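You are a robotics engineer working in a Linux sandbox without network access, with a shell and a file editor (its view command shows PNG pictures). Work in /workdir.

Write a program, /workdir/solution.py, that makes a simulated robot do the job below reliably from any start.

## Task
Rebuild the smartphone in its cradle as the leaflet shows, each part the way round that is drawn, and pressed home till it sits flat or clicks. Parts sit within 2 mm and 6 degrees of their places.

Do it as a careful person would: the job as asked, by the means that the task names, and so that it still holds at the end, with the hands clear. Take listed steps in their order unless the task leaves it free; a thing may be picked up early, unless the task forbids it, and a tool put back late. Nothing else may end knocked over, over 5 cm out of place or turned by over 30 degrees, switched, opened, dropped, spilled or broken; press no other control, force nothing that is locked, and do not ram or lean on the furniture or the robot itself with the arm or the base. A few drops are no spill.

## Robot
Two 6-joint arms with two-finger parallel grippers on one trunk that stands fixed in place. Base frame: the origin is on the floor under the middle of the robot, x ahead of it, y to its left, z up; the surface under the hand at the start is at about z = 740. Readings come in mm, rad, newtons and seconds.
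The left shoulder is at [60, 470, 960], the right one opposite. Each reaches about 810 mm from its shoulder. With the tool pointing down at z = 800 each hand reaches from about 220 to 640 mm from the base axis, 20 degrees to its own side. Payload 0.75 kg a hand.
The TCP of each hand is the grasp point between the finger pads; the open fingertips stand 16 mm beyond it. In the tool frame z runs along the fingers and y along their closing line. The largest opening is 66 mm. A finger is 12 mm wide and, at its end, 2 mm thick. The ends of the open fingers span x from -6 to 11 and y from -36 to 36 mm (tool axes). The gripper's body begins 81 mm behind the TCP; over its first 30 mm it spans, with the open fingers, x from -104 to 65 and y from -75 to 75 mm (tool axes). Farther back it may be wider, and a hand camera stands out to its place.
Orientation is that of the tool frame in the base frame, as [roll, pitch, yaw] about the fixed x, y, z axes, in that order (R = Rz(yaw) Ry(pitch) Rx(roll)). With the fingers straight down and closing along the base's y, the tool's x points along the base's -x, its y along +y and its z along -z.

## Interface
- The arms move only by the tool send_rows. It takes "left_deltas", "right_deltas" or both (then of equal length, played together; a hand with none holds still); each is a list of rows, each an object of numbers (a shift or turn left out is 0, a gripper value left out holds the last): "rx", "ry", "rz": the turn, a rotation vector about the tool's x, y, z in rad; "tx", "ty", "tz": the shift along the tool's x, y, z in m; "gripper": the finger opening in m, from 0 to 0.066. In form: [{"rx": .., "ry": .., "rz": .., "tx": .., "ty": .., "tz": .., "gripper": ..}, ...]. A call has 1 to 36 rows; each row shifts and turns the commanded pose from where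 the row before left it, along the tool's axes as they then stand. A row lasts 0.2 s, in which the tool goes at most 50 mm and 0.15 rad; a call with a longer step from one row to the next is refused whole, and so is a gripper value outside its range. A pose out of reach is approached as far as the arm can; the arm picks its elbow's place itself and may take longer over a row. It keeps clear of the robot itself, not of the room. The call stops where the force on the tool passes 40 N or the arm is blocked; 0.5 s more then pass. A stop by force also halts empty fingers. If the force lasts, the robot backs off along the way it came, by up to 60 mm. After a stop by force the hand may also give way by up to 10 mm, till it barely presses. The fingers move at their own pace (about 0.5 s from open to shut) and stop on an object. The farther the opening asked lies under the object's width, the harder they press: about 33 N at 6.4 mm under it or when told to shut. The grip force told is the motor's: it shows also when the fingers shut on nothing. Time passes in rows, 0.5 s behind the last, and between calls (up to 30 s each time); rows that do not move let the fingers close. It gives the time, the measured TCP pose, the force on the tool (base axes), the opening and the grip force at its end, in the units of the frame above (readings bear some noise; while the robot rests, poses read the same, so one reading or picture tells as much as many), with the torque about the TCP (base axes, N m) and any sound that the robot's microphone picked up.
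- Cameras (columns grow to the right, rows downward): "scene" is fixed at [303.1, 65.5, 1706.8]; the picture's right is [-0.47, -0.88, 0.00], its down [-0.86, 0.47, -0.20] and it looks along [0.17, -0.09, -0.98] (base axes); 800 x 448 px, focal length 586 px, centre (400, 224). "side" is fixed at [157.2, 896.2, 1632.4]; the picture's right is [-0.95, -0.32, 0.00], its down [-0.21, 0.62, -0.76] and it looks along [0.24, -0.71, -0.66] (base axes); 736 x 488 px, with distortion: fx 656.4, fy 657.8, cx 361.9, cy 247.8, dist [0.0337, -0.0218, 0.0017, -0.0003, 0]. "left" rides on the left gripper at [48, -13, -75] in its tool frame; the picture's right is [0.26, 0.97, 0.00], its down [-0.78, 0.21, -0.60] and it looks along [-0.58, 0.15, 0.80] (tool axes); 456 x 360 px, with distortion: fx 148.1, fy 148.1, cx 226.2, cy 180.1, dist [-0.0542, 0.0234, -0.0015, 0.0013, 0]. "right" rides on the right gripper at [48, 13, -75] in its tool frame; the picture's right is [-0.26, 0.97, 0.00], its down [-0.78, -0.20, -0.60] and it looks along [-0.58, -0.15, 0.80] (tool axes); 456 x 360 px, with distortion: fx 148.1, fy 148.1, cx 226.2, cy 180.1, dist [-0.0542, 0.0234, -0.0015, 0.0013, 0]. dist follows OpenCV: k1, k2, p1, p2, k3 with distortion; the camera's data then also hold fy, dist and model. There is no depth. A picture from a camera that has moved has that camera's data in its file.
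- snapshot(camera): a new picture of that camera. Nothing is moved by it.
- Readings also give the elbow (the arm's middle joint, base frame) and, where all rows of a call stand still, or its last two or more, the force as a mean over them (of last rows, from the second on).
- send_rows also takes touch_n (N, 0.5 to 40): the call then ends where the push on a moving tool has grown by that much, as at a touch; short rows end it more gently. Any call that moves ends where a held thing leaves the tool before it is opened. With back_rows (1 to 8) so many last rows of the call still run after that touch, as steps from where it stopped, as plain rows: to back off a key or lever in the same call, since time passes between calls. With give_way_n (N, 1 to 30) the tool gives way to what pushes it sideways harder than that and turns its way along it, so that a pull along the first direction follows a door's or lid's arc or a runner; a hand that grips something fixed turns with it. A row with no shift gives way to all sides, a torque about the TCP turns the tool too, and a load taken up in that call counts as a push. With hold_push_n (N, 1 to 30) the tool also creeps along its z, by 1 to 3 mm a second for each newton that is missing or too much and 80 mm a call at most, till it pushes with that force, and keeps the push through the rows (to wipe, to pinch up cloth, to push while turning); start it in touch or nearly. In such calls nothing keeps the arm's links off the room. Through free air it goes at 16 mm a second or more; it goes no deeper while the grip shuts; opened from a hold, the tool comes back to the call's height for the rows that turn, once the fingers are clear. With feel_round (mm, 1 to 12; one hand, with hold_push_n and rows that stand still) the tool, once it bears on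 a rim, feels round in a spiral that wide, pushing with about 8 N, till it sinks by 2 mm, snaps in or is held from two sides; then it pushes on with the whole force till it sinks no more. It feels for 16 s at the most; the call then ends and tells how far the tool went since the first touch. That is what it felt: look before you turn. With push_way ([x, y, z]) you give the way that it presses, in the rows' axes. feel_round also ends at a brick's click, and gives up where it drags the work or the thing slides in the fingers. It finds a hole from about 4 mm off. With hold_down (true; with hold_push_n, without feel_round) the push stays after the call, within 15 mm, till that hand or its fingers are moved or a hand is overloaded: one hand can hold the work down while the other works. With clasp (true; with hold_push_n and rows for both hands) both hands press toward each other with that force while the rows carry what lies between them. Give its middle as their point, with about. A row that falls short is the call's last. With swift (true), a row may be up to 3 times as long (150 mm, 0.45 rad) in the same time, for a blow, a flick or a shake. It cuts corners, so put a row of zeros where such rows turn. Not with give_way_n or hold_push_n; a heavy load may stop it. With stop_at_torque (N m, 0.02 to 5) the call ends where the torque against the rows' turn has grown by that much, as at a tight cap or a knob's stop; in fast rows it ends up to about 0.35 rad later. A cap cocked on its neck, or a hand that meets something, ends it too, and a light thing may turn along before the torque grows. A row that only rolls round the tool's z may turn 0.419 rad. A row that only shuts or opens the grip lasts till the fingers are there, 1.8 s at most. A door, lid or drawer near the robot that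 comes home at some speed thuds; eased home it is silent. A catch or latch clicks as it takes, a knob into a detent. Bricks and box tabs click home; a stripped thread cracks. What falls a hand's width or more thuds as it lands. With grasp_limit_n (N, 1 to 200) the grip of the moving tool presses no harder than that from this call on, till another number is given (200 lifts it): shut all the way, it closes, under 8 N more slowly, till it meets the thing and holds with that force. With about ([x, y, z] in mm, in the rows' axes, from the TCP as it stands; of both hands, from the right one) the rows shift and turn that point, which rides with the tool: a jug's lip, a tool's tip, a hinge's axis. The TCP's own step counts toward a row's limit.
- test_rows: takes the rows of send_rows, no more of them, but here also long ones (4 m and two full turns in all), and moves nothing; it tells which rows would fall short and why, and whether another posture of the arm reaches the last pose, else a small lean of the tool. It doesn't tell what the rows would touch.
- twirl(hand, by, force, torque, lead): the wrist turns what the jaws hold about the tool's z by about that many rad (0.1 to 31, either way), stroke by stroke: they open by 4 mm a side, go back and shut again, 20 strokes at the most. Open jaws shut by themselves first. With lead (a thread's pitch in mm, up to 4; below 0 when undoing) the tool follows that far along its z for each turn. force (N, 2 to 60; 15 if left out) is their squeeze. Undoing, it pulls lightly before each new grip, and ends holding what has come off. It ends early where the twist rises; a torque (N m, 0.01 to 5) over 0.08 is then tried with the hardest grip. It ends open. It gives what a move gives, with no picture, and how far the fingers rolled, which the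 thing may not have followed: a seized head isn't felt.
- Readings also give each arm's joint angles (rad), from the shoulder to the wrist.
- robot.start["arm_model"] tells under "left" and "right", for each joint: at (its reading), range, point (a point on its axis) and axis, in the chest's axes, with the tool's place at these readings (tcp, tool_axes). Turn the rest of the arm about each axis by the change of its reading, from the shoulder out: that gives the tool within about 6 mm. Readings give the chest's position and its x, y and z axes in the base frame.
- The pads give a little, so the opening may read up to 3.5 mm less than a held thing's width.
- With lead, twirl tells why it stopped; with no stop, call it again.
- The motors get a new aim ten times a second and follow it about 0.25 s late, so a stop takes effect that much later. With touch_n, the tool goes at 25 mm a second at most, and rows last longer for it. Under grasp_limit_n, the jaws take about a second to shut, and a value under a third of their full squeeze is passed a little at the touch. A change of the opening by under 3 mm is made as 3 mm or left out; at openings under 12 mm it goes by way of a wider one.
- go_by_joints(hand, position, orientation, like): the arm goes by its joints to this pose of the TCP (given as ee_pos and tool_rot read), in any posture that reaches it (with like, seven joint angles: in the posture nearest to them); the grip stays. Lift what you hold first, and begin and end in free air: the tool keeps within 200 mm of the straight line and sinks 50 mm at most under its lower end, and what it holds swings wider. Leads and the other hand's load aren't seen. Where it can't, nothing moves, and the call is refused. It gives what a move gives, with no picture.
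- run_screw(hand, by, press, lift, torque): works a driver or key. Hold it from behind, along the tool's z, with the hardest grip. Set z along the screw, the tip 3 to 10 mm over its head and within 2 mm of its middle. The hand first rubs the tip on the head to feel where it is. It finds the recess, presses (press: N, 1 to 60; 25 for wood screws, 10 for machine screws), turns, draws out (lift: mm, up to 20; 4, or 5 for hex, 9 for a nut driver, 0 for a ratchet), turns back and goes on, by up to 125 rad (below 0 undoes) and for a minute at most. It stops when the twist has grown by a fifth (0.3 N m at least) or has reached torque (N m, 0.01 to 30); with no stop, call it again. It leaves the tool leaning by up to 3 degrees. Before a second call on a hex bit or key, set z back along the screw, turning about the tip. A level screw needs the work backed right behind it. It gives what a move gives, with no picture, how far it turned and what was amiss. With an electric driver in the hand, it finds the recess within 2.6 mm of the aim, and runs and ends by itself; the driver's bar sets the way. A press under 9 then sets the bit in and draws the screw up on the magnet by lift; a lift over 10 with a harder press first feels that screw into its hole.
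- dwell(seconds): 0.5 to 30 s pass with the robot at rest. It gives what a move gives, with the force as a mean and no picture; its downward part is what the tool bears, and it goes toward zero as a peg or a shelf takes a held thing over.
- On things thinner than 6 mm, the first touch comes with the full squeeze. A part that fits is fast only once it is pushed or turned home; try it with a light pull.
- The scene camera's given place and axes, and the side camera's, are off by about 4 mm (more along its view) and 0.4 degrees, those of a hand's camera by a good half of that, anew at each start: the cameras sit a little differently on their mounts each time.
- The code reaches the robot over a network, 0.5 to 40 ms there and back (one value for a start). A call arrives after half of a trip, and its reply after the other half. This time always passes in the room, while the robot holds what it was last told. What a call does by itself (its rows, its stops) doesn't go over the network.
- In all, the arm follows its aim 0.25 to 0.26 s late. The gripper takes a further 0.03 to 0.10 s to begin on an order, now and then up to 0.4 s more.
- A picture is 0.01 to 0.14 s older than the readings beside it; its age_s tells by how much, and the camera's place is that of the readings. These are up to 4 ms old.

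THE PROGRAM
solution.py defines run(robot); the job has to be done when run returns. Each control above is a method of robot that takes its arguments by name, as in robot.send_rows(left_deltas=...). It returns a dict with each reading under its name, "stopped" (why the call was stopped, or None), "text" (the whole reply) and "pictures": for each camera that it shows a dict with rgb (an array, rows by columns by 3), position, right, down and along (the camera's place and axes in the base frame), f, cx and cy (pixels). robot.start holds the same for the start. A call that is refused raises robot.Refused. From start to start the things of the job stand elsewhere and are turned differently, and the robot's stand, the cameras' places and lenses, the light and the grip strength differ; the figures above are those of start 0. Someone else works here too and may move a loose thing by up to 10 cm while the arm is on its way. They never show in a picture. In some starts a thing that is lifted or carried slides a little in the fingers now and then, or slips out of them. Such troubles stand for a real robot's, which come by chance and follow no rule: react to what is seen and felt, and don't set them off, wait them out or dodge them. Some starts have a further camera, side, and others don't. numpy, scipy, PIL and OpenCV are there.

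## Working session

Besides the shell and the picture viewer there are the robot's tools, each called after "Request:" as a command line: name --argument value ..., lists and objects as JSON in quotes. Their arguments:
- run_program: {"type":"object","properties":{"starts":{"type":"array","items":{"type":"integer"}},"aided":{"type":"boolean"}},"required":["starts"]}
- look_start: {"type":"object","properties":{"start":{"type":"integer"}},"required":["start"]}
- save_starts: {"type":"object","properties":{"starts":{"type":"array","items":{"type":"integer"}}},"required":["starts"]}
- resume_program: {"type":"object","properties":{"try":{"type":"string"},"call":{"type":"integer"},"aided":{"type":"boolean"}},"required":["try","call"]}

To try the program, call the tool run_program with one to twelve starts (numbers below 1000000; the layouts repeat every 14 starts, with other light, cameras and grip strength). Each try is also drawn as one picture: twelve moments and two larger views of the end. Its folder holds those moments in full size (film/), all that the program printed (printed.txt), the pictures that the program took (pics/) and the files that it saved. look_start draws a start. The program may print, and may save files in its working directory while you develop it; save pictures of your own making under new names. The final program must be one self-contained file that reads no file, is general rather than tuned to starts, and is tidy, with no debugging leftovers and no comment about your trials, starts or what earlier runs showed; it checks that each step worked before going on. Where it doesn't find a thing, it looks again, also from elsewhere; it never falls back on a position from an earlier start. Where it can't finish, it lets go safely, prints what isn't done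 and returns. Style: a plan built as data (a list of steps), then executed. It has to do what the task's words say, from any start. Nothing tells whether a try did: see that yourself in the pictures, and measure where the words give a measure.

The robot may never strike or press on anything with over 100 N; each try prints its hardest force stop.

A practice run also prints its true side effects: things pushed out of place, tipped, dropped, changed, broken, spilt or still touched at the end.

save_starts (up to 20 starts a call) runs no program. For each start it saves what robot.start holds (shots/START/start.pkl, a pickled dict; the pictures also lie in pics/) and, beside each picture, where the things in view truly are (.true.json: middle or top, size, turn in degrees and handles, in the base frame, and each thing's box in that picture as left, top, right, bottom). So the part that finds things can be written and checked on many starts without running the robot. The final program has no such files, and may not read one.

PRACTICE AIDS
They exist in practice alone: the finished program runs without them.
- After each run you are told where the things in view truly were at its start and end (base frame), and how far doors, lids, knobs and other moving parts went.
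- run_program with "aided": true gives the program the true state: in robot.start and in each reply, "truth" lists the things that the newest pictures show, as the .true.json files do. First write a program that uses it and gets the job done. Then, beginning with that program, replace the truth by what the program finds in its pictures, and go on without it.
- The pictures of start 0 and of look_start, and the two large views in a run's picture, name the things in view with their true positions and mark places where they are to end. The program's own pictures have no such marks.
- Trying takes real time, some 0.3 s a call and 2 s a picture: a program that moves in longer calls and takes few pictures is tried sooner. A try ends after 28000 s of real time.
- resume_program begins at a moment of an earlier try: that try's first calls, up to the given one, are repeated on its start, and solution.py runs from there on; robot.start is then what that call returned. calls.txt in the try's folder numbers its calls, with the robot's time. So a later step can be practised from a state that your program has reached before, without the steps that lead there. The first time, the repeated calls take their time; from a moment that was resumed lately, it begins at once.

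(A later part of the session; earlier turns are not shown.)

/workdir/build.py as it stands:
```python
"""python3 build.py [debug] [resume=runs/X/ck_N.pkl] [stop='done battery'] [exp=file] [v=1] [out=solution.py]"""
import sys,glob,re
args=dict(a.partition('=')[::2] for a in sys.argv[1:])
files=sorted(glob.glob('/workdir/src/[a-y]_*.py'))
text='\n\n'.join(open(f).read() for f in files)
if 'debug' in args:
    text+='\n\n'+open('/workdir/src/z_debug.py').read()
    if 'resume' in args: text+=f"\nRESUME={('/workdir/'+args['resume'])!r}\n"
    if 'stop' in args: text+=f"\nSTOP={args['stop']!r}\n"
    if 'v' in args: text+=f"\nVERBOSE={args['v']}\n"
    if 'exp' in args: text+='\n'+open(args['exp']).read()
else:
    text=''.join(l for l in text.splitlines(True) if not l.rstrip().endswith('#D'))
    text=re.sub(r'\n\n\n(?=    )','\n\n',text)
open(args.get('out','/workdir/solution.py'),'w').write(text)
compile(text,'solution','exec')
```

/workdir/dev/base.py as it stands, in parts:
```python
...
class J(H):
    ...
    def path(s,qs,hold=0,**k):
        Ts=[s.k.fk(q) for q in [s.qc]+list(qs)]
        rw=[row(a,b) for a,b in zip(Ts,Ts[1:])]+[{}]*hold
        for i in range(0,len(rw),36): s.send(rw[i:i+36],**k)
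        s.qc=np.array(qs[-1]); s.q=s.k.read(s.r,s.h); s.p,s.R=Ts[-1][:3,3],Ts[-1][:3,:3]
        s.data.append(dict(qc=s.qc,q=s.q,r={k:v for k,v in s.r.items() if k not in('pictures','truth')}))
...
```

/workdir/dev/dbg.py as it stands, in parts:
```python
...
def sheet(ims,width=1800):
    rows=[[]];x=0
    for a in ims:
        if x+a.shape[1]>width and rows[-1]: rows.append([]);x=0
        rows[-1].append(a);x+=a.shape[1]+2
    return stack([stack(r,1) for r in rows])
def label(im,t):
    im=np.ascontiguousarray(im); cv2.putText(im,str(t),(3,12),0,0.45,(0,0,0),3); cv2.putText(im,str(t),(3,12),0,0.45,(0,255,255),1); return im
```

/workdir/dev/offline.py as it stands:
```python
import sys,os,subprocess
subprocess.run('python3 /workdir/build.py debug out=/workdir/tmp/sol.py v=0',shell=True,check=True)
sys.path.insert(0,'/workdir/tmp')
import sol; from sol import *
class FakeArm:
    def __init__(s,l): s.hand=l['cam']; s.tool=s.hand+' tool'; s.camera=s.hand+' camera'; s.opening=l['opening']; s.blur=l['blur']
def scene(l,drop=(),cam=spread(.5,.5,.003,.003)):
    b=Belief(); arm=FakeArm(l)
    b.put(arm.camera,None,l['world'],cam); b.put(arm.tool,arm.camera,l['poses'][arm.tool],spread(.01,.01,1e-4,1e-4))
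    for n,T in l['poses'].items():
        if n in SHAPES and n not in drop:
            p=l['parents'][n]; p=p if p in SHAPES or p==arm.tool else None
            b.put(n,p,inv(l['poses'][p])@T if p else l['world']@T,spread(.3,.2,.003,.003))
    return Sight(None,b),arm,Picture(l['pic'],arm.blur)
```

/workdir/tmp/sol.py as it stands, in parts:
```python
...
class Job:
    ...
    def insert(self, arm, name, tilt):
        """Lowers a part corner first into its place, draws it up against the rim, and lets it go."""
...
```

```bash
cd /workdir; grep "run t\|NEWS" runs/026_start14/trace.txt | sed -E 's/ +/ /g' | cut -c1-190; echo; grep -B7 "shut \[-2.91\|shut \[-1.05\|shut \[-0.3   1.94" runs/024_start14/trace.txt | grep "run t\|shut"| sed -E 's/ +/ /g' | cut -c1-190
```

```text
 run t=832.3 miss [-10.27 9.51 -77.24] [69.52 76.06 -4.18] F [ 2.9 -2.2 -1.1] sag [ -2. -50. 50. 42. -50. -50.] q [-0.83 1.23 0.26 0.5 1.32 2.09]
 run t=833.8 miss [ -21.01 15.82 -101.84] [118.89 140.53 -10.69] F [-1.6 2. 1.6] sag [ -2. -50. 50. 50. -50. -50.] q [-0.83 1.23 0.24 0.53 1.27 2.06]
NEWS 835.1 ['left hand out of reach, approached as far as the arm can: row 4 (row 4: joint 2 at its end (1 is at the shoulder); short by 5.0 mm and 0.0 rad)']
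 run t=835.1 miss [-22.11 13.03 -95.49] [110.26 136.89 -18.96] F [-1.4 2.3 2.2] sag [ -2. -50. 50. 50. -50. -50.] q [-0.82 1.24 0.23 0.53 1.28 2.05]
 run t=836.7 miss [-20.32 14.97 -96.57] [100.45 145.42 -12.79] F [-2.8 2.8 1.6] sag [ 1. -50. 50. 50. -50. -50.] q [-0.83 1.24 0.24 0.55 1.28 2.05]
 run t=838.2 miss [-19.48 12.23 -78.68] [ 86.56 127.39 -11.89] F [ 5.9 -6. -2.7] sag [ 2. -50. 50. 37. -50. -50.] q [-0.83 1.24 0.29 0.55 1.25 2.04]
 run t=840.1 miss [-17.45 12.84 -78.31] [ 91.04 118.71 -10.64] F [ 5.6 -6.4 -1.2] sag [ 3. -38. 50. 24. -50. -50.] q [-0.83 1.22 0.33 0.54 1.24 2.03]
 run t=841.6 miss [-15.76 13.55 -74. ] [ 98.2 104.02 -12.91] F [ 2.3 -1. -2.3] sag [ 4. -24. 50. 20. -50. -50.] q [-0.83 1.22 0.33 0.52 1.24 2.03]
 run t=843.1 miss [-14.51 12.88 -68.56] [ 97.62 91.37 -11.79] F [ 3.1 -4. -3. ] sag [ 3. 7. 50. 17. -50. -46.] q [-0.83 1.22 0.35 0.51 1.22 2.03]

 run t=423.5 miss [ 0.42 -0.8 -0.54] [3.83 0.1 1.97] F [-8.2 -3.9 2.7] sag [-2. -9. 2. 2. -2. -4.] q [0.48 0.83 1.37 0.85 0.84 1.41]
 run t=426.3 miss [ 0.23 0.45 -0.05] [-0.79 -0.72 -2.76] F [-8.2 -4.2 1.9] sag [-1. -9. 2. 1. -4. -2.] q [0.48 0.84 1.37 0.86 0.84 1.4 ]
 run t=427.8 miss [-0.81 -0.37 -0.06] [-0.67 -2.27 -1.13] F [-8.5 -4. 2.9] sag [ -0. -12. 8. 3. -9. -4.] q [0.48 0.86 1.36 0.86 0.83 1.39]
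 shut [-2.91 -1.53 -1.03] width 16.8 of 18
 run t=486.5 miss [ 1.42 -1.33 0.24] [ 1.98 -2.67 -1.48] F [-2.1 3.3 3.5] sag [ 2. -5. 1. 0. 2. 0.] q [-0.8 0.5 2.13 1.49 0.46 1.03]
 run t=488.0 miss [-0.16 0.4 0.5 ] [ 5.23 -2.8 -6.99] F [-3.4 3.9 3.1] sag [ 2. -6. 3. 5. 3. 1.] q [-0.8 0.5 2.12 1.48 0.47 1.04]
 run t=489.6 miss [ 0.41 -0.77 1.12] [-2.55 -1.92 -1.03] F [-2.9 3.8 2.7] sag [ 2. -7. 2. 6. 3. 0.] q [-0.8 0.52 2.12 1.52 0.47 1. ]
 run t=491.1 miss [-0.28 0.85 -0.59] [-0.54 5.39 7.01] F [-1.1 2.7 3.6] sag [ 2. -7. 1. -5. 2. 7.] q [-0.8 0.52 2.12 1.54 0.47 0.99]
 shut [-0.3 1.94 0.18] width 52.3 of 53
 run t=653.9 miss [-0.37 0.4 -0.71] [0.38 0.48 0.45] F [-5.3 10.7 3.6] sag [ -1. -16. 20. 5. -12. -4.] q [-1.12 1.06 0.94 0.53 1.03 1.81]
 run t=655.4 miss [-0.97 -0.63 -0.79] [-1.37 0.56 -0.46] F [-4.7 8.2 5.1] sag [ -2. -15. 21. 5. -13. -5.] q [-1.12 1.05 0.94 0.53 1.02 1.81]
 run t=656.9 miss [-0.97 -1.1 -0.64] [-2.24 -0.58 -5.91] F [-7.1 13.1 6.8] sag [ -3. -15. 23. 5. -17. -5.] q [-1.12 1.06 0.94 0.53 1.03 1.81]
 run t=658.4 miss [-0.61 -0.83 -0.81] [2.4 2.14 3.39] F [-5.5 12.4 5.8] sag [ -4. -11. 15. 3. -11. -4.] q [-1.12 1.05 0.95 0.53 1.02 1.81]
 run t=660.0 miss [-0.45 -1.04 -0.86] [-2. 2.32 -1.9 ] F [-6.3 13.2 5.3] sag [ -5. -9. 13. 1. -12. -3.] q [-1.12 1.05 0.94 0.53 1.02 1.8 ]
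 run t=661.5 miss [-0.48 0.24 -0.62] [-4.08 -2.09 -0.88] F [-6.3 13.5 6.8] sag [ -5. -12. 20. 4. -18. -7.] q [-1.12 1.06 0.93 0.52 1.04 1.81]
 shut [-1.05 2.54 -0.84] width 22.8 of 24
```

```bash
cd /workdir && cat > tmp/o8.py <<'E'
import sys; sys.path.insert(0,'dev'); sys.path.insert(0,'tmp')
from offline import *
import dbg
L=pickle.load(open('runs/024_start14/log.pkl','rb'))
ims=[]
for i,name in [(31,'main board'),(32,'main board'),(43,'main board'),(44,'main board'),(55,'main board'),(56,'main board'),(63,'main board'),(64,'main board'),(91,'back cover'),(92,'back cover')]:
    l=L[i]; T=l['poses'][name]; p=l['pic']; c=T[:3,3]; u=p['cx']+p['f']*c[0]/c[2]; v=p['cy']+p['f']*c[1]/c[2]
    w,h,k=(50,30,5) if name!='back cover' else (80,70,4)
    im=cv2.getRectSubPix(p['rgb'],(2*w,2*h),(float(u),float(v)))[::-1,::-1,::-1]
    ims.append(dbg.label(cv2.resize(np.clip(im*1.3,0,255).astype(np.uint8),None,fx=k,fy=k,interpolation=cv2.INTER_CUBIC),i))
cv2.imwrite('tmp/a.png',dbg.sheet(ims,1520))
E
python3 tmp/o8.py
```

```text
(no output)
```

View /workdir/tmp/a.png

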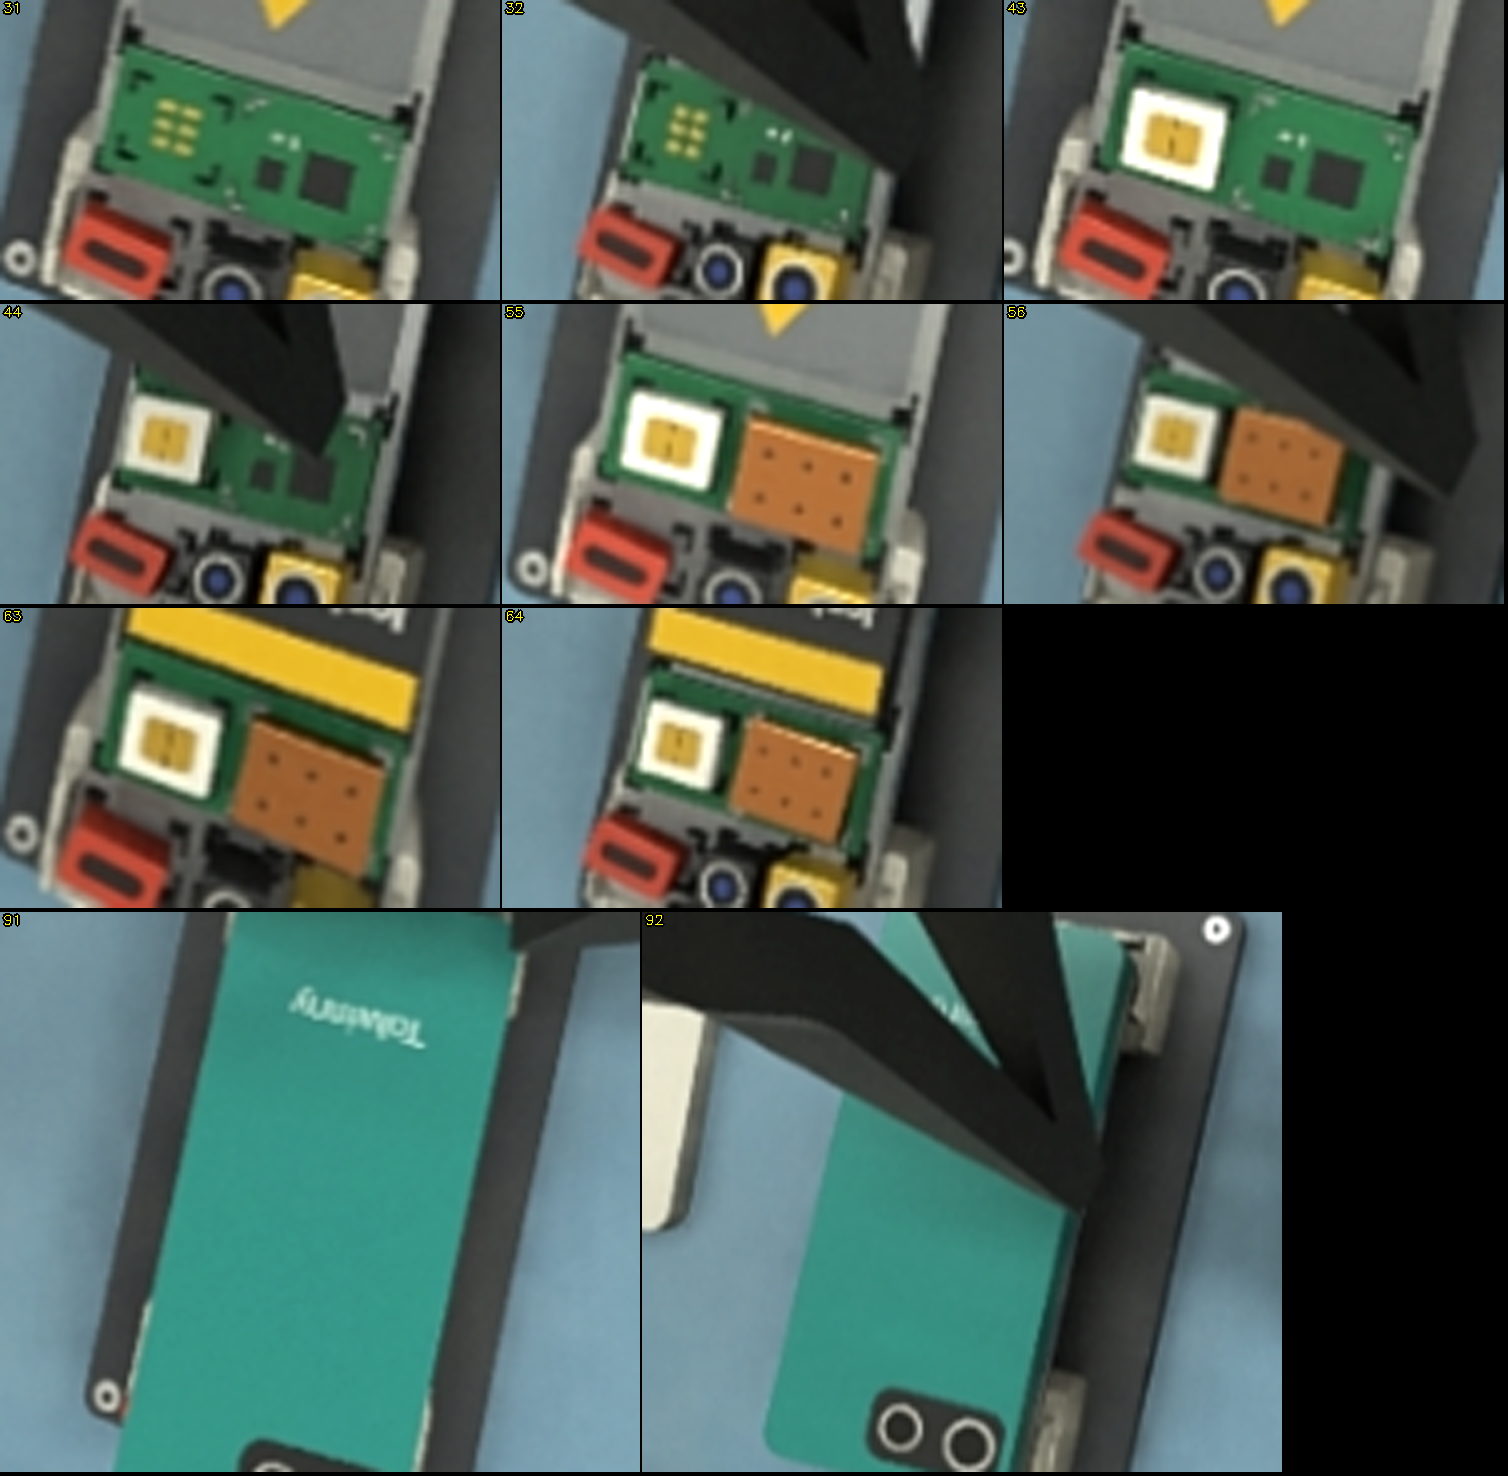

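```bash
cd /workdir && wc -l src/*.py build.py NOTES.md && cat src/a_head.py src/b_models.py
```

```text
   70 src/a_head.py
  168 src/b_models.py
  240 src/c_match.py
  248 src/d_arm.py
  144 src/e_sight.py
  395 src/f_job.py
   71 src/z_debug.py
   16 build.py
   29 NOTES.md
 1381 total
"""Rebuilds the smartphone in its cradle.

The arms read their own pose only roughly, so the hand cameras do the measuring: drawn models of the parts are
matched to the pictures, and one Kalman filter keeps the poses of all things together with the arms' errors.
Lengths are in mm, angles in rad. The x axis of each thing runs along the phone, toward its camera end.
"""
import os                                                   #D
os.environ['OPENBLAS_NUM_THREADS'] = '1'                    #D
import sys, pickle, time; sys.path.insert(0, '/workdir/dev')  #D
from collections import namedtuple
from itertools import product

import cv2
import numpy as np
from scipy import ndimage
from scipy.spatial import ConvexHull
from scipy.spatial.transform import Rotation
cv2.setNumThreads(1)                                        #D
np.set_printoptions(precision=2, suppress=True, linewidth=200)  #D


# ------------------------------------------------------------------------------------------------ poses

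def turn(vector):
    return cv2.Rodrigues(np.asarray(vector, float))[0]


def pose_of(R=None, position=(0, 0, 0)):
    T = np.eye(4)
    if R is not None:
        T[:3, :3] = R
    T[:3, 3] = position
    return T


def flat(x=0., y=0., z=0., yaw=0.):
    return pose_of(turn([0, 0, yaw]), (x, y, z))


def raised(T, by):
    return flat(z=by) @ T


def twist(d):
    return pose_of(turn(d[3:]), d[:3])


def untwist(T):
    return np.r_[T[:3, 3], Rotation.from_matrix(T[:3, :3]).as_rotvec()]


def inv(T):
    return pose_of(T[:3, :3].T, -T[:3, :3].T @ T[:3, 3])


def apply(T, points):
    return np.asarray(points, float) @ T[:3, :3].T + T[:3, 3]


def yaw_of(T):
    return np.arctan2(T[1, 0], T[0, 0])


def adjoint(T):
    R = T[:3, :3]
    return np.block([[R, np.cross(T[:3, 3], R.T).T], [np.zeros((3, 3)), R]])


def spread(shift, height, tilt, yaw):
    return np.array([shift, shift, height, tilt, tilt, yaw], float)
# ------------------------------------------------------------------------------------------------ things

TABLE_Z, MAT_HEIGHT, STAND_HEIGHT = 740., 6., 7.
PLAY = .3
SIGNS = list(product((-1, 1), repeat=2))

# size: length, width, height.  host, seat: what takes the part, and where.  mat, stand: where it is laid out.
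# bite: height of the fingertips over its underside.  rim: 1 if it goes inside a rim, -1 if over one, else 0.
Part = namedtuple('Part', 'size host seat mat stand bite rim')
PARTS = {
    'screen frame': Part((136, 60, 4.4), 'cradle', (0, 0, 11.3), 'wide mat', (52, -45), .6, 0),
    'earpiece': Part((10, 18, 4.5), 'screen frame', (56, -17.5, 4.4), 'module mat', (85, -62), 1.3, 1),
    'wide camera': Part((12, 12, 6), 'screen frame', (55, 3, 4.4), 'module mat', (85, 0), 2., 1),
    'main camera': Part((14, 14, 7), 'screen frame', (54, 19.5, 4.4), 'module mat', (85, 62), 2.8, 1),
    'vibration unit': Part((16, 11, 5), 'screen frame', (-51.2, -21.2, 4.4), 'module mat', (30, -62), 1.6, 1),
    'charging socket': Part((18, 14, 5), 'screen frame', (-51.2, -5.6, 4.4), 'module mat', (30, 0), 1.6, 1),
    'loudspeaker': Part((18, 22, 5), 'screen frame', (-51.2, 15.6, 4.4), 'module mat', (30, 62), 1.6, 1),
    'main board': Part((24, 53, 3), 'screen frame', (32, 0, 4.4), 'wide mat', (-85, -45), .5, 1),
    'card reader': Part((14, 17, 3), 'main board', (0, -14.3, 3), 'module mat', (-25, -35), .6, 1),
    'chip shield': Part((18, 24, 3), 'main board', (0, 11.7, 3), 'module mat', (-25, 35), .6, 1),
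    'battery': Part((56, 53, 5), 'screen frame', (-11.2, 0, 4.4), 'wide mat', (-85, 45), 1.4, 1),
    'speaker cover': Part((18, 55, 1.5), 'screen frame', (-51.2, 0, 9.4), 'module mat', (-82, -45), -1., 0),
    'board cover': Part((24, 55, 1.5), 'screen frame', (32, 0, 10.4), 'module mat', (-82, 45), -1., 0),
    'back cover': Part((136, 60, 9), 'screen frame', (0, 0, 4.4), None, None, 3.5, -1),
}
MATS = {'module mat': (230, 190), 'wide mat': (260, 190)}

UNKNOWN = '?'
PAINTS = dict(
    table=(106, 134, 147), mat=(185, 182, 165), stand=(120, 117, 103), finger=(34, 33, 31), plate=(62, 64, 66),
    nest=(180, 178, 160), guide=(170, 168, 150), chamfer=(200, 198, 180), screw=(190, 190, 185), ochre=(170, 134, 35),
    yellow=(205, 165, 52), black=(30, 30, 30), metal=(142, 144, 140), pocket=(114, 116, 114), brass=(188, 153, 65),
    charcoal=(56, 56, 54), ring=(176, 176, 170), lens=(35, 35, 35), iris=(54, 66, 118), red=(172, 68, 53),
    slot=(58, 48, 45), cone=(90, 92, 90), blue=(60, 93, 150), tin=(188, 188, 180), chip=(48, 50, 54),
    white=(220, 216, 198), silver=(203, 202, 194), orange=(155, 83, 40), copper=(178, 113, 62), dot=(80, 58, 40),
    gold=(215, 188, 82), green=(55, 107, 70), clip=(120, 135, 115), grey=(128, 130, 128), band=(205, 168, 45),
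    teal=(55, 138, 126), island=(62, 64, 62))


def rect(length, width, x=0., y=0., radius=0.):
    arc = np.linspace(0, np.pi / 2, 4 if radius > 1.6 else 2) if radius else [0.]
    return np.array([(x + a * (length / 2 - radius) + radius * np.cos(t + i * np.pi / 2),
                      y + b * (width / 2 - radius) + radius * np.sin(t + i * np.pi / 2))
                     for i, (a, b) in enumerate([(1, 1), (-1, 1), (-1, -1), (1, -1)]) for t in arc])


def disc(diameter, x=0., y=0.):
    t = np.arange(14) * np.pi / 7
    return np.c_[x + .508 * diameter * np.cos(t), y + .508 * diameter * np.sin(t)]


def arrow(tail, tip, half_width):
    return np.array([(tip, 0), (tail, half_width), (tail, -half_width)], float)


def at_height(outline, z):
    return np.c_[outline, np.full(len(outline), float(z))]


def decals(z, *marks):
    return [(at_height(outline, z + .01 * (i + 1)), paint) for i, (outline, paint) in enumerate(marks)]


def prism(outline, bottom, top, paint, top_outline=None):
    """The faces of an upright body; its sides are painted by the way they face, as they catch the light differently."""
    low, high = at_height(outline, bottom), at_height(outline if top_outline is None else top_outline, top)
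    faces = [(high, paint)]
    for i in range(-1, len(low) - 1):
        out = np.cross(low[i + 1] - low[i], high[i] - low[i])
        way = int(np.round(np.arctan2(out[1], out[0]) / (np.pi / 2) + .01)) % 4
        faces.append((np.array([low[i], low[i + 1], high[i + 1], high[i]]), f'{paint}|{way}'))
    return faces


def hull(points, paint):
    shell = ConvexHull(points)
    rings = [(points[corners], plane[:3]) for corners, plane in zip(shell.simplices, shell.equations)]
    return [(r if np.cross(r[1] - r[0], r[2] - r[0]) @ out > 0 else r[::-1], paint) for r, out in rings]


def brackets(name, height, paint):
    """The four corner pieces that hold a part on its host."""
    (length, width, _), (x, y, z) = PARTS[name].size, PARTS[name].seat
    a, b = length / 2 + PLAY, width / 2 + PLAY
    return [face for i, j in SIGNS
            for outline in (rect(4, 1, x + i * (a - 1), y + j * (b + .5)), rect(1, 4, x + i * (a + .5), y + j * (b - 1)))
            for face in prism(outline, z, z + height, paint)]


class Shape:
    """Flat convex faces, each a ring of corners with a paint."""

    def __init__(self, faces):
        self.paints = [paint for _, paint in faces]
        self.corners = np.vstack([ring for ring, _ in faces])
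        self.first = np.cumsum([0] + [len(ring) for ring, _ in faces])
        self.next = np.arange(len(self.corners)) + 1
        self.next[self.first[1:] - 1] = self.first[:-1]
        normals = np.add.reduceat(np.cross(self.corners, self.corners[self.next]), self.first[:-1])
        self.normals = normals / np.maximum(np.linalg.norm(normals, axis=1), 1e-9)[:, None]


def part_shape(name, paint, *marks, radius=0., proud=.25, more=()):
    length, width, height = PARTS[name].size
    return Shape(prism(rect(length, width, radius=radius), 0, height, paint) + decals(height + proud, *marks) + list(more))


def frame_shape():
    held = [name for name, part in PARTS.items() if part.host == 'screen frame' and part.rim > 0]
    pockets = [(rect(*np.subtract(PARTS[name].size[:2], 2), *PARTS[name].seat[:2]), 'pocket') for name in held]
    more = [face for name in held for face in brackets(name, 1.45, 'black')]
    more += prism(rect(1, 23.6, 65), 4.4, 7, 'black') + prism(rect(1, 23.6, -65), 4.4, 7, 'black')
    return part_shape('screen frame', 'metal', *pockets, (arrow(-9.6, 10.5, 13), 'yellow'), radius=6, proud=0, more=more)


def cradle_shape():
    faces = prism(rect(175.6, 99.4, radius=4.8), -6, 0, 'plate')
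    faces += decals(0, (arrow(-14.1, 16, 18), 'ochre'), (arrow(72, 86.4, 10.3), 'ochre'))
    for i in (-1, 1):
        faces += prism(rect(29, 70, i * 58.6, radius=1.5), 0, 11.3, 'nest')
    for i, j in SIGNS:
        faces += decals(0, (disc(7, i * 81.1, j * 43.1), 'screw'), (disc(3, i * 81.1, j * 43.1), 'plate'))
        for foot, crest in ((rect(3.4, 18, i * 70.1, j * 21.4), rect(.8, 18, i * 71.4, j * 21.4)),
                            (rect(21.1, 3.4, i * 61.25, j * 32.1), rect(21.1, .8, i * 61.25, j * 33.4))):
            faces += prism(foot, 11.3, 14.1, 'guide') + prism(foot, 14.1, 15.2, 'chamfer', crest)
    return Shape(faces)


def mat_shape(mat):
    stands = [rect(.6 * part.size[0], .6 * part.size[1], *part.stand) for part in PARTS.values() if part.mat == mat]
    return Shape(prism(rect(*MATS[mat], radius=7.5), -MAT_HEIGHT, 0, 'mat')
                 + [face for outline in stands for face in prism(outline, 0, STAND_HEIGHT, 'stand')])


def finger_shape(opening):
    """The fingers in the tool's axes; only their ends are drawn, what lies behind them just hides the view."""
    end = np.array([(8.4, .1, 16.6), (-1.5, .1, 16.6), (8.4, 1.5, 16.6), (-1.5, 1.5, 16.6),
                    (15.7, 2.8, -15), (-11.55, 2.8, -15), (15.9, 12.95, -15), (-7.55, 12.95, -15)])
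    root = np.array([(15.5, 2.5, -14), (-13, 2.5, -14), (15.5, 13, -14), (-10, 13, -14), (24, 4.5, -44), (24, 24, -44),
                     (27, 5.5, -54), (27, 25, -54), (-28, 6, -55), (-28, 25, -55), (24, 6, -72), (24, 26, -72),
                     (-28, 7, -72), (-28, 26, -72)])
    return Shape([face for side in (-1, 1) for points, paint in ((end, 'finger'), (root, UNKNOWN))
                  for face in hull((points + (0, opening / 2, 0)) * (1, side, 1), paint)])


SHAPES = {name: part_shape(name, *paints, **options) for name, paints, options in [
    ('main camera', ['brass', (disc(11.2), 'ring'), (disc(9.55), 'lens'), (disc(4.3), 'iris')], {}),
    ('wide camera', ['charcoal', (disc(9.75), 'ring'), (disc(7.85), 'lens'), (disc(3.7), 'iris')], {}),
    ('earpiece', ['red', (rect(3.7, 12.7, radius=1.2), 'slot')], {}),
    ('loudspeaker', ['charcoal', (rect(12.3, 16.4, radius=2.5), 'ring'), (rect(8, 12.15, radius=2), 'cone')], {}),
    ('charging socket', ['blue', (rect(8.1, 9.1, -4.5), 'tin'), (rect(4, 4, 4.65, 3), 'chip'),
                         (rect(1.2, 2.4, 5.8, -3.5), 'tin'), (rect(1.2, 2.4, 3.3, -3.5), 'tin')], {}),
    ('vibration unit', ['silver', (rect(10.8, 5.8), 'orange')], {}),
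    ('chip shield', ['copper', *[(disc(1.4, x, y), 'dot') for x in (-4, 4) for y in (-7, 0, 7)]], {}),
    ('card reader', ['white', (rect(7.9, 9.9, radius=1), 'gold'), (rect(7.9, .4), 'dot')], {}),
    ('board cover', ['grey', (rect(1.65, 18, 6, -14), 'gold'), (rect(1.65, 18, -6, 14), 'gold')], dict(radius=1)),
    ('speaker cover', ['charcoal', (rect(1.65, 18, 4.5, -14), 'gold'), (rect(1.65, 18, -4.5, 14), 'gold')], dict(radius=1)),
    ('main board', ['green', (rect(9, 9, 1, 14.7), 'chip'), (rect(6, 5, 3, 4.9), 'chip'),
                    (rect(2.2, 1.2, -3.9, 7.9), 'white'), (rect(1.2, 2.2, -3.9, 4.9), 'white'),
                    *[(rect(1.8, 3, x, y), 'gold') for x in (-3.6, 0, 3.6) for y in (-16.55, -12.05)]],
     dict(proud=0, more=brackets('chip shield', 1, 'clip') + brackets('card reader', 1, 'black'))),
    ('battery', ['charcoal', (rect(9.5, 51, 22.3), 'band'), (rect(36, 45, -6), UNKNOWN)], {}),
    ('back cover', ['teal', (rect(17.5, 33, 54, 11.7, radius=4), 'island'), (disc(13, 54, 19.5), 'ring'),
                    (disc(10.6, 54, 19.5), 'lens'), (disc(11, 54, 3), 'ring'), (disc(8.6, 54, 3), 'lens'),
                    (rect(7, 30, -42), UNKNOWN)], dict(radius=6)),
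]}
SHAPES.update({'screen frame': frame_shape(), 'cradle': cradle_shape(), **{mat: mat_shape(mat) for mat in MATS}})
TABLE = Shape(decals(TABLE_Z, (rect(450, 1100, 530), 'table')))
```

```bash
cd /workdir && cat src/c_match.py
```

```text
# ------------------------------------------------------------------------------------------------ matching

RGB_TO_YCC = np.array([[.299, .587, .114], [-.169, -.331, .5], [.5, -.419, -.081]], np.float32) * 1.7


def colour_of(paint):
    name, _, side = paint.partition('|')
    return RGB_TO_YCC @ np.array(PAINTS.get(name, (0, 0, 0)), np.float32) * (.72 if side else 1)


def smooth(image, sigma):
    return cv2.GaussianBlur(image, (0, 0), sigma)


def grow(mask, by):
    return cv2.dilate(mask.astype(np.uint8), cv2.getStructuringElement(cv2.MORPH_ELLIPSE, (2 * by + 1,) * 2)) > 0


def raster(bodies, x0, y0, pitch, width, height):
    """Draws (shape, pose in the camera) pairs on a grid of the plane z = 1.

    Returns each pixel's face number, its inverse depth, and the paint and body number of each face."""
    xs = (x0 + pitch * np.arange(width)).astype(np.float32)
    ys = (y0 + pitch * np.arange(height)).astype(np.float32)
    near, face = np.zeros((height, width), np.float32), np.zeros((height, width), np.int16)
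    drawn = [(UNKNOWN, -1)]
    for body, (shape, T) in enumerate(bodies):
        corners, normals, first = apply(T, shape.corners), shape.normals @ T[:3, :3].T, shape.first[:-1]
        offsets = np.sum(normals * corners[first], 1)
        cells = (corners[:, :2] / np.maximum(corners[:, 2:], 1e-3) - (x0, y0)) / pitch
        low = np.clip(np.ceil(np.minimum.reduceat(cells, first)), 0, (width, height)).astype(int)
        high = np.clip(np.floor(np.maximum.reduceat(cells, first)) + 1, 0, (width, height)).astype(int)
        behind = np.minimum.reduceat(corners[:, 2], first) < 1
        low[behind], high[behind] = 0, (width, height)
        edges = np.cross(corners[shape.next], corners)
        edges[np.abs(edges[:, 0]) < 1e-9, 0] = 1e-9
        slope, start, is_left = -edges[:, 1:2] / edges[:, :1], -edges[:, 2:] / edges[:, :1], edges[:, :1] > 0
        planes = (normals / np.minimum(offsets, -1e-3)[:, None]).astype(np.float32)
        facing = (offsets < -1e-3) & (high > low).all(1) & (np.maximum.reduceat(corners[:, 2], first) > 1)
        for f in np.flatnonzero(facing):
            ring = slice(shape.first[f], shape.first[f + 1])
            box = slice(low[f, 1], high[f, 1]), slice(low[f, 0], high[f, 0])
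            x, y = xs[box[1]], ys[box[0]]
            cut = slope[ring] * y + start[ring]
            left = np.where(is_left[ring], cut, -1e9).max(0).astype(np.float32)[:, None]
            right = np.where(is_left[ring], 1e9, cut).min(0).astype(np.float32)[:, None]
            nearness = (planes[f, 1] * y + planes[f, 2])[:, None] + planes[f, 0] * x
            front = (x >= left) & (x <= right) & (nearness > near[box])
            np.copyto(near[box], nearness, where=front)
            np.copyto(face[box], len(drawn), where=front)
            drawn.append((shape.paints[f], body))
    return face, near, drawn


def from_above(bodies, x, y, half, pitch):
    """The paints, and each pixel's paint number and height, in a square around (x, y); columns run along x, rows along y."""
    size, distance, level = 2 * int(half / pitch) + 1, 4000., bodies[0][1][2, 3]
    view, corner = inv(pose_of(np.diag([1., -1, -1]), (x, y, level + distance))), -(size // 2) * pitch / distance
    face, near, drawn = raster([(shape, view @ T) for shape, T in bodies], corner, corner, pitch / distance, size, size)
    paints, numbers = np.unique([paint.partition('|')[0] for paint, _ in drawn], return_inverse=True)
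    return paints, numbers[face[::-1]], level + distance - 1 / np.maximum(near[::-1], .5 / distance)


class Picture:
    def __init__(self, taken, blur=.7):
        self.image = taken['rgb'].astype(np.float32) @ RGB_TO_YCC.T
        self.focal = np.array([taken['f'], taken.get('fy', taken['f'])])
        self.centre = np.array([taken['cx'], taken['cy']])
        self.size = np.array(self.image.shape[1::-1])
        self.distortion = taken.get('dist', (0, 0, 0, 0, 0))
        U, _, V = np.linalg.svd(np.array([taken['right'], taken['down'], taken['along']], float).T)
        self.pose = pose_of(U @ V, taken['position'])
        self.blur, self.levels = blur, {}

    def sample(self, points, step):
        """The colours at which points in the camera's axes show, smoothed for a step in pixels, and which are in view."""
        if step not in self.levels:
            self.levels[step] = smooth(self.image, .8 * np.sqrt(step * step - 1)) if step > 1 else self.image
        x, y = (points[:, :2] / np.maximum(points[:, 2:], 1)).T
        k1, k2, p1, p2, _ = self.distortion
        r2 = np.minimum(x * x + y * y, 6)
        gain = 1 + r2 * (k1 + k2 * r2)
        u = self.focal[0] * (x * gain + 2 * p1 * x * y + p2 * (r2 + 2 * x * x)) + self.centre[0]
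        v = self.focal[1] * (y * gain + p1 * (r2 + 2 * y * y) + 2 * p2 * x * y) + self.centre[1]
        inside = (u > 1) & (u < self.size[0] - 2) & (v > 1) & (v < self.size[1] - 2)
        u, v = (np.resize(a.astype(np.float32), (len(points) // 256 + 1, 256)) for a in (u, v))
        colours = cv2.remap(self.levels[step], u, v, cv2.INTER_CUBIC, borderMode=cv2.BORDER_REPLICATE)
        return colours.reshape(-1, 3)[:len(points)], inside


class Template:
    """The models as the camera should see them, kept for a band of pixels along the edges of the moving ones."""

    def __init__(self, picture, moving, still, step):
        self.picture, self.step, self.empty = picture, step, True
        self.pitch = pitch = step / picture.focal[0]
        corners = np.vstack([apply(T, shape.corners) for shape, T in moving])
        seen = corners[:, :2] / np.maximum(corners[:, 2:], 5)
        self.low = low = np.maximum(seen.min(0) - 6 * pitch, -picture.centre / picture.focal)
        high = np.minimum(seen.max(0) + 6 * pitch, (picture.size - picture.centre) / picture.focal)
        width, height = np.ceil((high - low) / pitch).astype(int)
        self.size = height, width
        if min(self.size) < 8:
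            return
        fine, blur = (3, picture.blur) if step == 1 else (2, .8)
        face, near, drawn = raster(moving + still, *(low - pitch * (fine - 1) / (2 * fine)), pitch / fine, width * fine, height * fine)
        paints = [UNKNOWN] + sorted({paint for paint, _ in drawn} - {UNKNOWN})
        label = np.array([paints.index(paint) for paint, _ in drawn], np.uint8)[face]
        mine = np.array([0 <= body < len(moving) for _, body in drawn])[face]

        def pooled(mask):
            return cv2.resize(mask.view(np.uint8) * 255, (width, height), interpolation=cv2.INTER_AREA) > 0

        square, reach = np.ones((3, 3), np.uint8), int(1.5 + 1.5 * blur)
        own = cv2.dilate(near * mine, square)
        edges = pooled((cv2.dilate(label, square) != cv2.erode(label, square)) & (own > 0))
        known = ~grow(pooled((label == 0) | ~mine & (own > 0) & (near > own * 1.012)), reach)
        known[[0, 1, -2, -1]] = known[:, [0, 1, -2, -1]] = False
        band = grow(edges, reach + 2) & known
        self.at, self.core = np.nonzero(band), grow(edges, reach)[band]
        if self.core.sum() < 20:
            return
        self.empty, count = False, len(self.core)
        own, mine = (layer[fine // 2::fine, fine // 2::fine] for layer in (own, mine))
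        self.label, self.palette = label[fine // 2::fine, fine // 2::fine], np.array([colour_of(p) for p in paints])  #D
        self.mine = mine[band]
        nearness = np.where(mine, cv2.dilate(own, square), cv2.dilate(own, np.ones((2 * reach + 5,) * 2, np.uint8)))[band]
        self.points = np.c_[low[0] + pitch * self.at[1], low[1] + pitch * self.at[0], np.ones(count)] / np.maximum(nearness, 1e-4)[:, None]
        slot = np.full(self.size, -1)
        slot[band] = np.arange(count)
        beside = (slot[self.at[0] + dy, self.at[1] + dx] for dy, dx in ((0, 1), (0, -1), (1, 0), (-1, 0)))
        self.beside = [np.where(other < 0, slot[band], other) for other in beside]
        shares, colours = [], []
        for number, box in enumerate(ndimage.find_objects(label), 1):
            if box is None:
                continue
            y, x = (slice(max(b.start // fine - reach - 2, 0), min(b.stop // fine + reach + 3, n)) for b, n in zip(box, self.size))
            rows = slot[y, x]
            if rows.max() >= 0:
                patch = (label[y.start * fine:y.stop * fine, x.start * fine:x.stop * fine] == number).astype(np.float32)
                patch = smooth(cv2.resize(patch, rows.shape[::-1], interpolation=cv2.INTER_AREA), blur)
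                shares.append(np.zeros((2, count), np.float32))
                shares[-1][:, rows[rows >= 0]] = patch[rows >= 0], (smooth(patch, .9) if step == 1 else patch)[rows >= 0]
                colours.append(colour_of(paints[number]))
        self.bright_share, self.hue_share = np.stack(shares, 2)
        self.colours = self.nominal = np.array(colours)
        self.trust = np.ones(count, np.float32)

    def painted(self, colours):
        return np.hstack([self.bright_share @ colours[:, :1], self.hue_share @ colours[:, 1:]])

    def gradients(self, values):
        east, west, south, north = (values[other] for other in self.beside)
        return (east - west) / 2, (south - north) / 2, east + west + south + north - 4 * values

    def around(self, values, sigma):
        sheet = np.zeros(self.size + values.shape[1:], np.float32)
        sheet[self.at] = values
        box = (int(2.4 * sigma) | 1,) * 2
        return (smooth(sheet, sigma) if sigma < 2 else cv2.blur(cv2.blur(sheet, box), box))[self.at]

    def explain(self, shift, freedom):
        """What is left of the picture once light and paints are fitted, with the moving bodies shifted."""
        image, self.inside = self.picture.sample(apply(shift, self.points), self.step)
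        weight = self.inside * (self.trust + .02)
        sums = self.around(np.c_[weight * image[:, 0], weight * (self.bright_share @ self.colours[:, 0])], 5) + 1e-2
        shade = sums[:, 0] / sums[:, 1]
        level = (weight @ image[:, 0] + 1) / (weight @ (self.bright_share @ self.nominal[:, 0]) + 1)
        image /= (np.clip(shade * (weight.sum() + 1e-6) / (weight @ shade + 1e-6), .3, 3) * level)[:, None]
        if freedom:
            ridge, fitted = 1.5 / freedom, []
            for share, channels in ((self.bright_share, slice(0, 1)), (self.hue_share, slice(1, 3))):
                weighted = (share * weight[:, None]).T
                fitted.append(np.linalg.solve(weighted @ share + ridge * np.eye(len(weighted)),
                                              weighted @ image[:, channels] + ridge * self.nominal[:, channels]))
            self.colours = np.hstack(fitted).astype(np.float32)
        self.image, self.model = image, self.painted(self.colours)
        return image - self.model

    def normal_equations(self, shift, anchor, freedom, scale):
        """Least squares for a further shift, counted in the axes of anchor."""
        rest = self.explain(shift, freedom)
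        gx, gy, bend = self.gradients(self.model)
        slope = (gx * gx + gy * gy).sum(1)
        use = self.core & self.inside & (slope > 12)
        bend = bend[:, 0] * use
        self.softer = float((self.trust * bend) @ rest[:, 0] / ((self.trust * bend) @ bend + 1e3))
        rest[:, 0] -= self.softer * bend
        local = self.around(np.c_[(rest * rest).sum(1), slope], .8)
        self.trust = (1 / (1 + local[:, 0] / (3 * scale ** 2 + .5 * local[:, 1]))).astype(np.float32)
        points, weight, gx, gy, rest = self.points[use], self.trust[use] / (1 + slope[use] / 2500), gx[use], gy[use], rest[use]
        flows = []
        for axis in (0, 1):
            way = np.zeros_like(points)
            way[:, axis], way[:, 2] = 1, -points[:, axis] / points[:, 2]
            way /= self.pitch * points[:, 2:]
            flows.append(np.hstack([way @ anchor[:3, :3], np.cross(points - anchor[:3, 3], way) @ anchor[:3, :3]]))
        U, V = flows
        xx, xy, yy = ((weight * (a * b).sum(1))[:, None] for a, b in ((gx, gx), (gx, gy), (gy, gy)))
        noise = 8 * max(weight @ (rest * rest).sum(1) / (weight.sum() + 1e-6), 30)
        return ((U.T @ (xx * U + xy * V) + V.T @ (xy * U + yy * V)) / noise,
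                -(U.T @ (weight * (gx * rest).sum(1)) + V.T @ (weight * (gy * rest).sum(1))) / noise)

    def likeness(self):
        """How well the fine structure of the picture goes with that of the model, from -1 to 1."""
        if self.empty:
            return 0.
        inside = self.inside[:, None].astype(np.float32)
        weight = self.around(inside[:, 0], 2.5)[:, None] + 1e-3
        a, b = ((layer - self.around(layer * inside, 2.5) / weight) * inside * self.core[:, None]
                for layer in (self.image, self.painted((self.nominal + self.colours) / 2)))
        return float((a * b).sum() / np.sqrt((a * a).sum() * (b * b).sum() + 1e-6))

    def support(self):
        """The share of the model's edges that the picture shows too, in the colours they should have."""
        if self.empty:
            return 0.
        seen, drawn = (np.hstack(self.gradients(layer * np.float32([1, 2, 2]))[:2]) for layer in (self.image, self.painted(self.nominal)))
        power = (drawn * drawn).sum(1)
        weight = self.core * self.inside * power / (power + 60)
        return float(weight @ (2 * (seen * drawn).sum(1) / ((seen * seen).sum(1) + power + 1e-3)) / (weight.sum() + 5))


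def align(picture, moving, still, anchor, prior, steps):
    """Shifts the moving bodies, as one, till they match the picture; all poses are in the camera's axes.

    Returns the shift in the axes of anchor, the information that the picture gives on it, and the last template."""
    stiffness, shift, information = np.linalg.inv(prior), np.eye(4), np.zeros((6, 6))
    for step in steps:
        now, further = anchor @ shift, np.eye(4)
        template = Template(picture, [(shape, now @ inv(anchor) @ T) for shape, T in moving], still, step)
        for i in range(0 if template.empty else 9):
            freedom, scale = (1 if i else .05, 8) if step == 1 else (.03 * (i > 2), 16)
            information, pull = template.normal_equations(now @ further @ inv(now), now, freedom, scale)
            change = np.linalg.solve(information + stiffness, pull - stiffness @ untwist(shift @ further))
            further = further @ twist(change)
            if i > 1 and change @ information @ change < .1:
                break
        shift = shift @ further
    return untwist(shift), information, template
```

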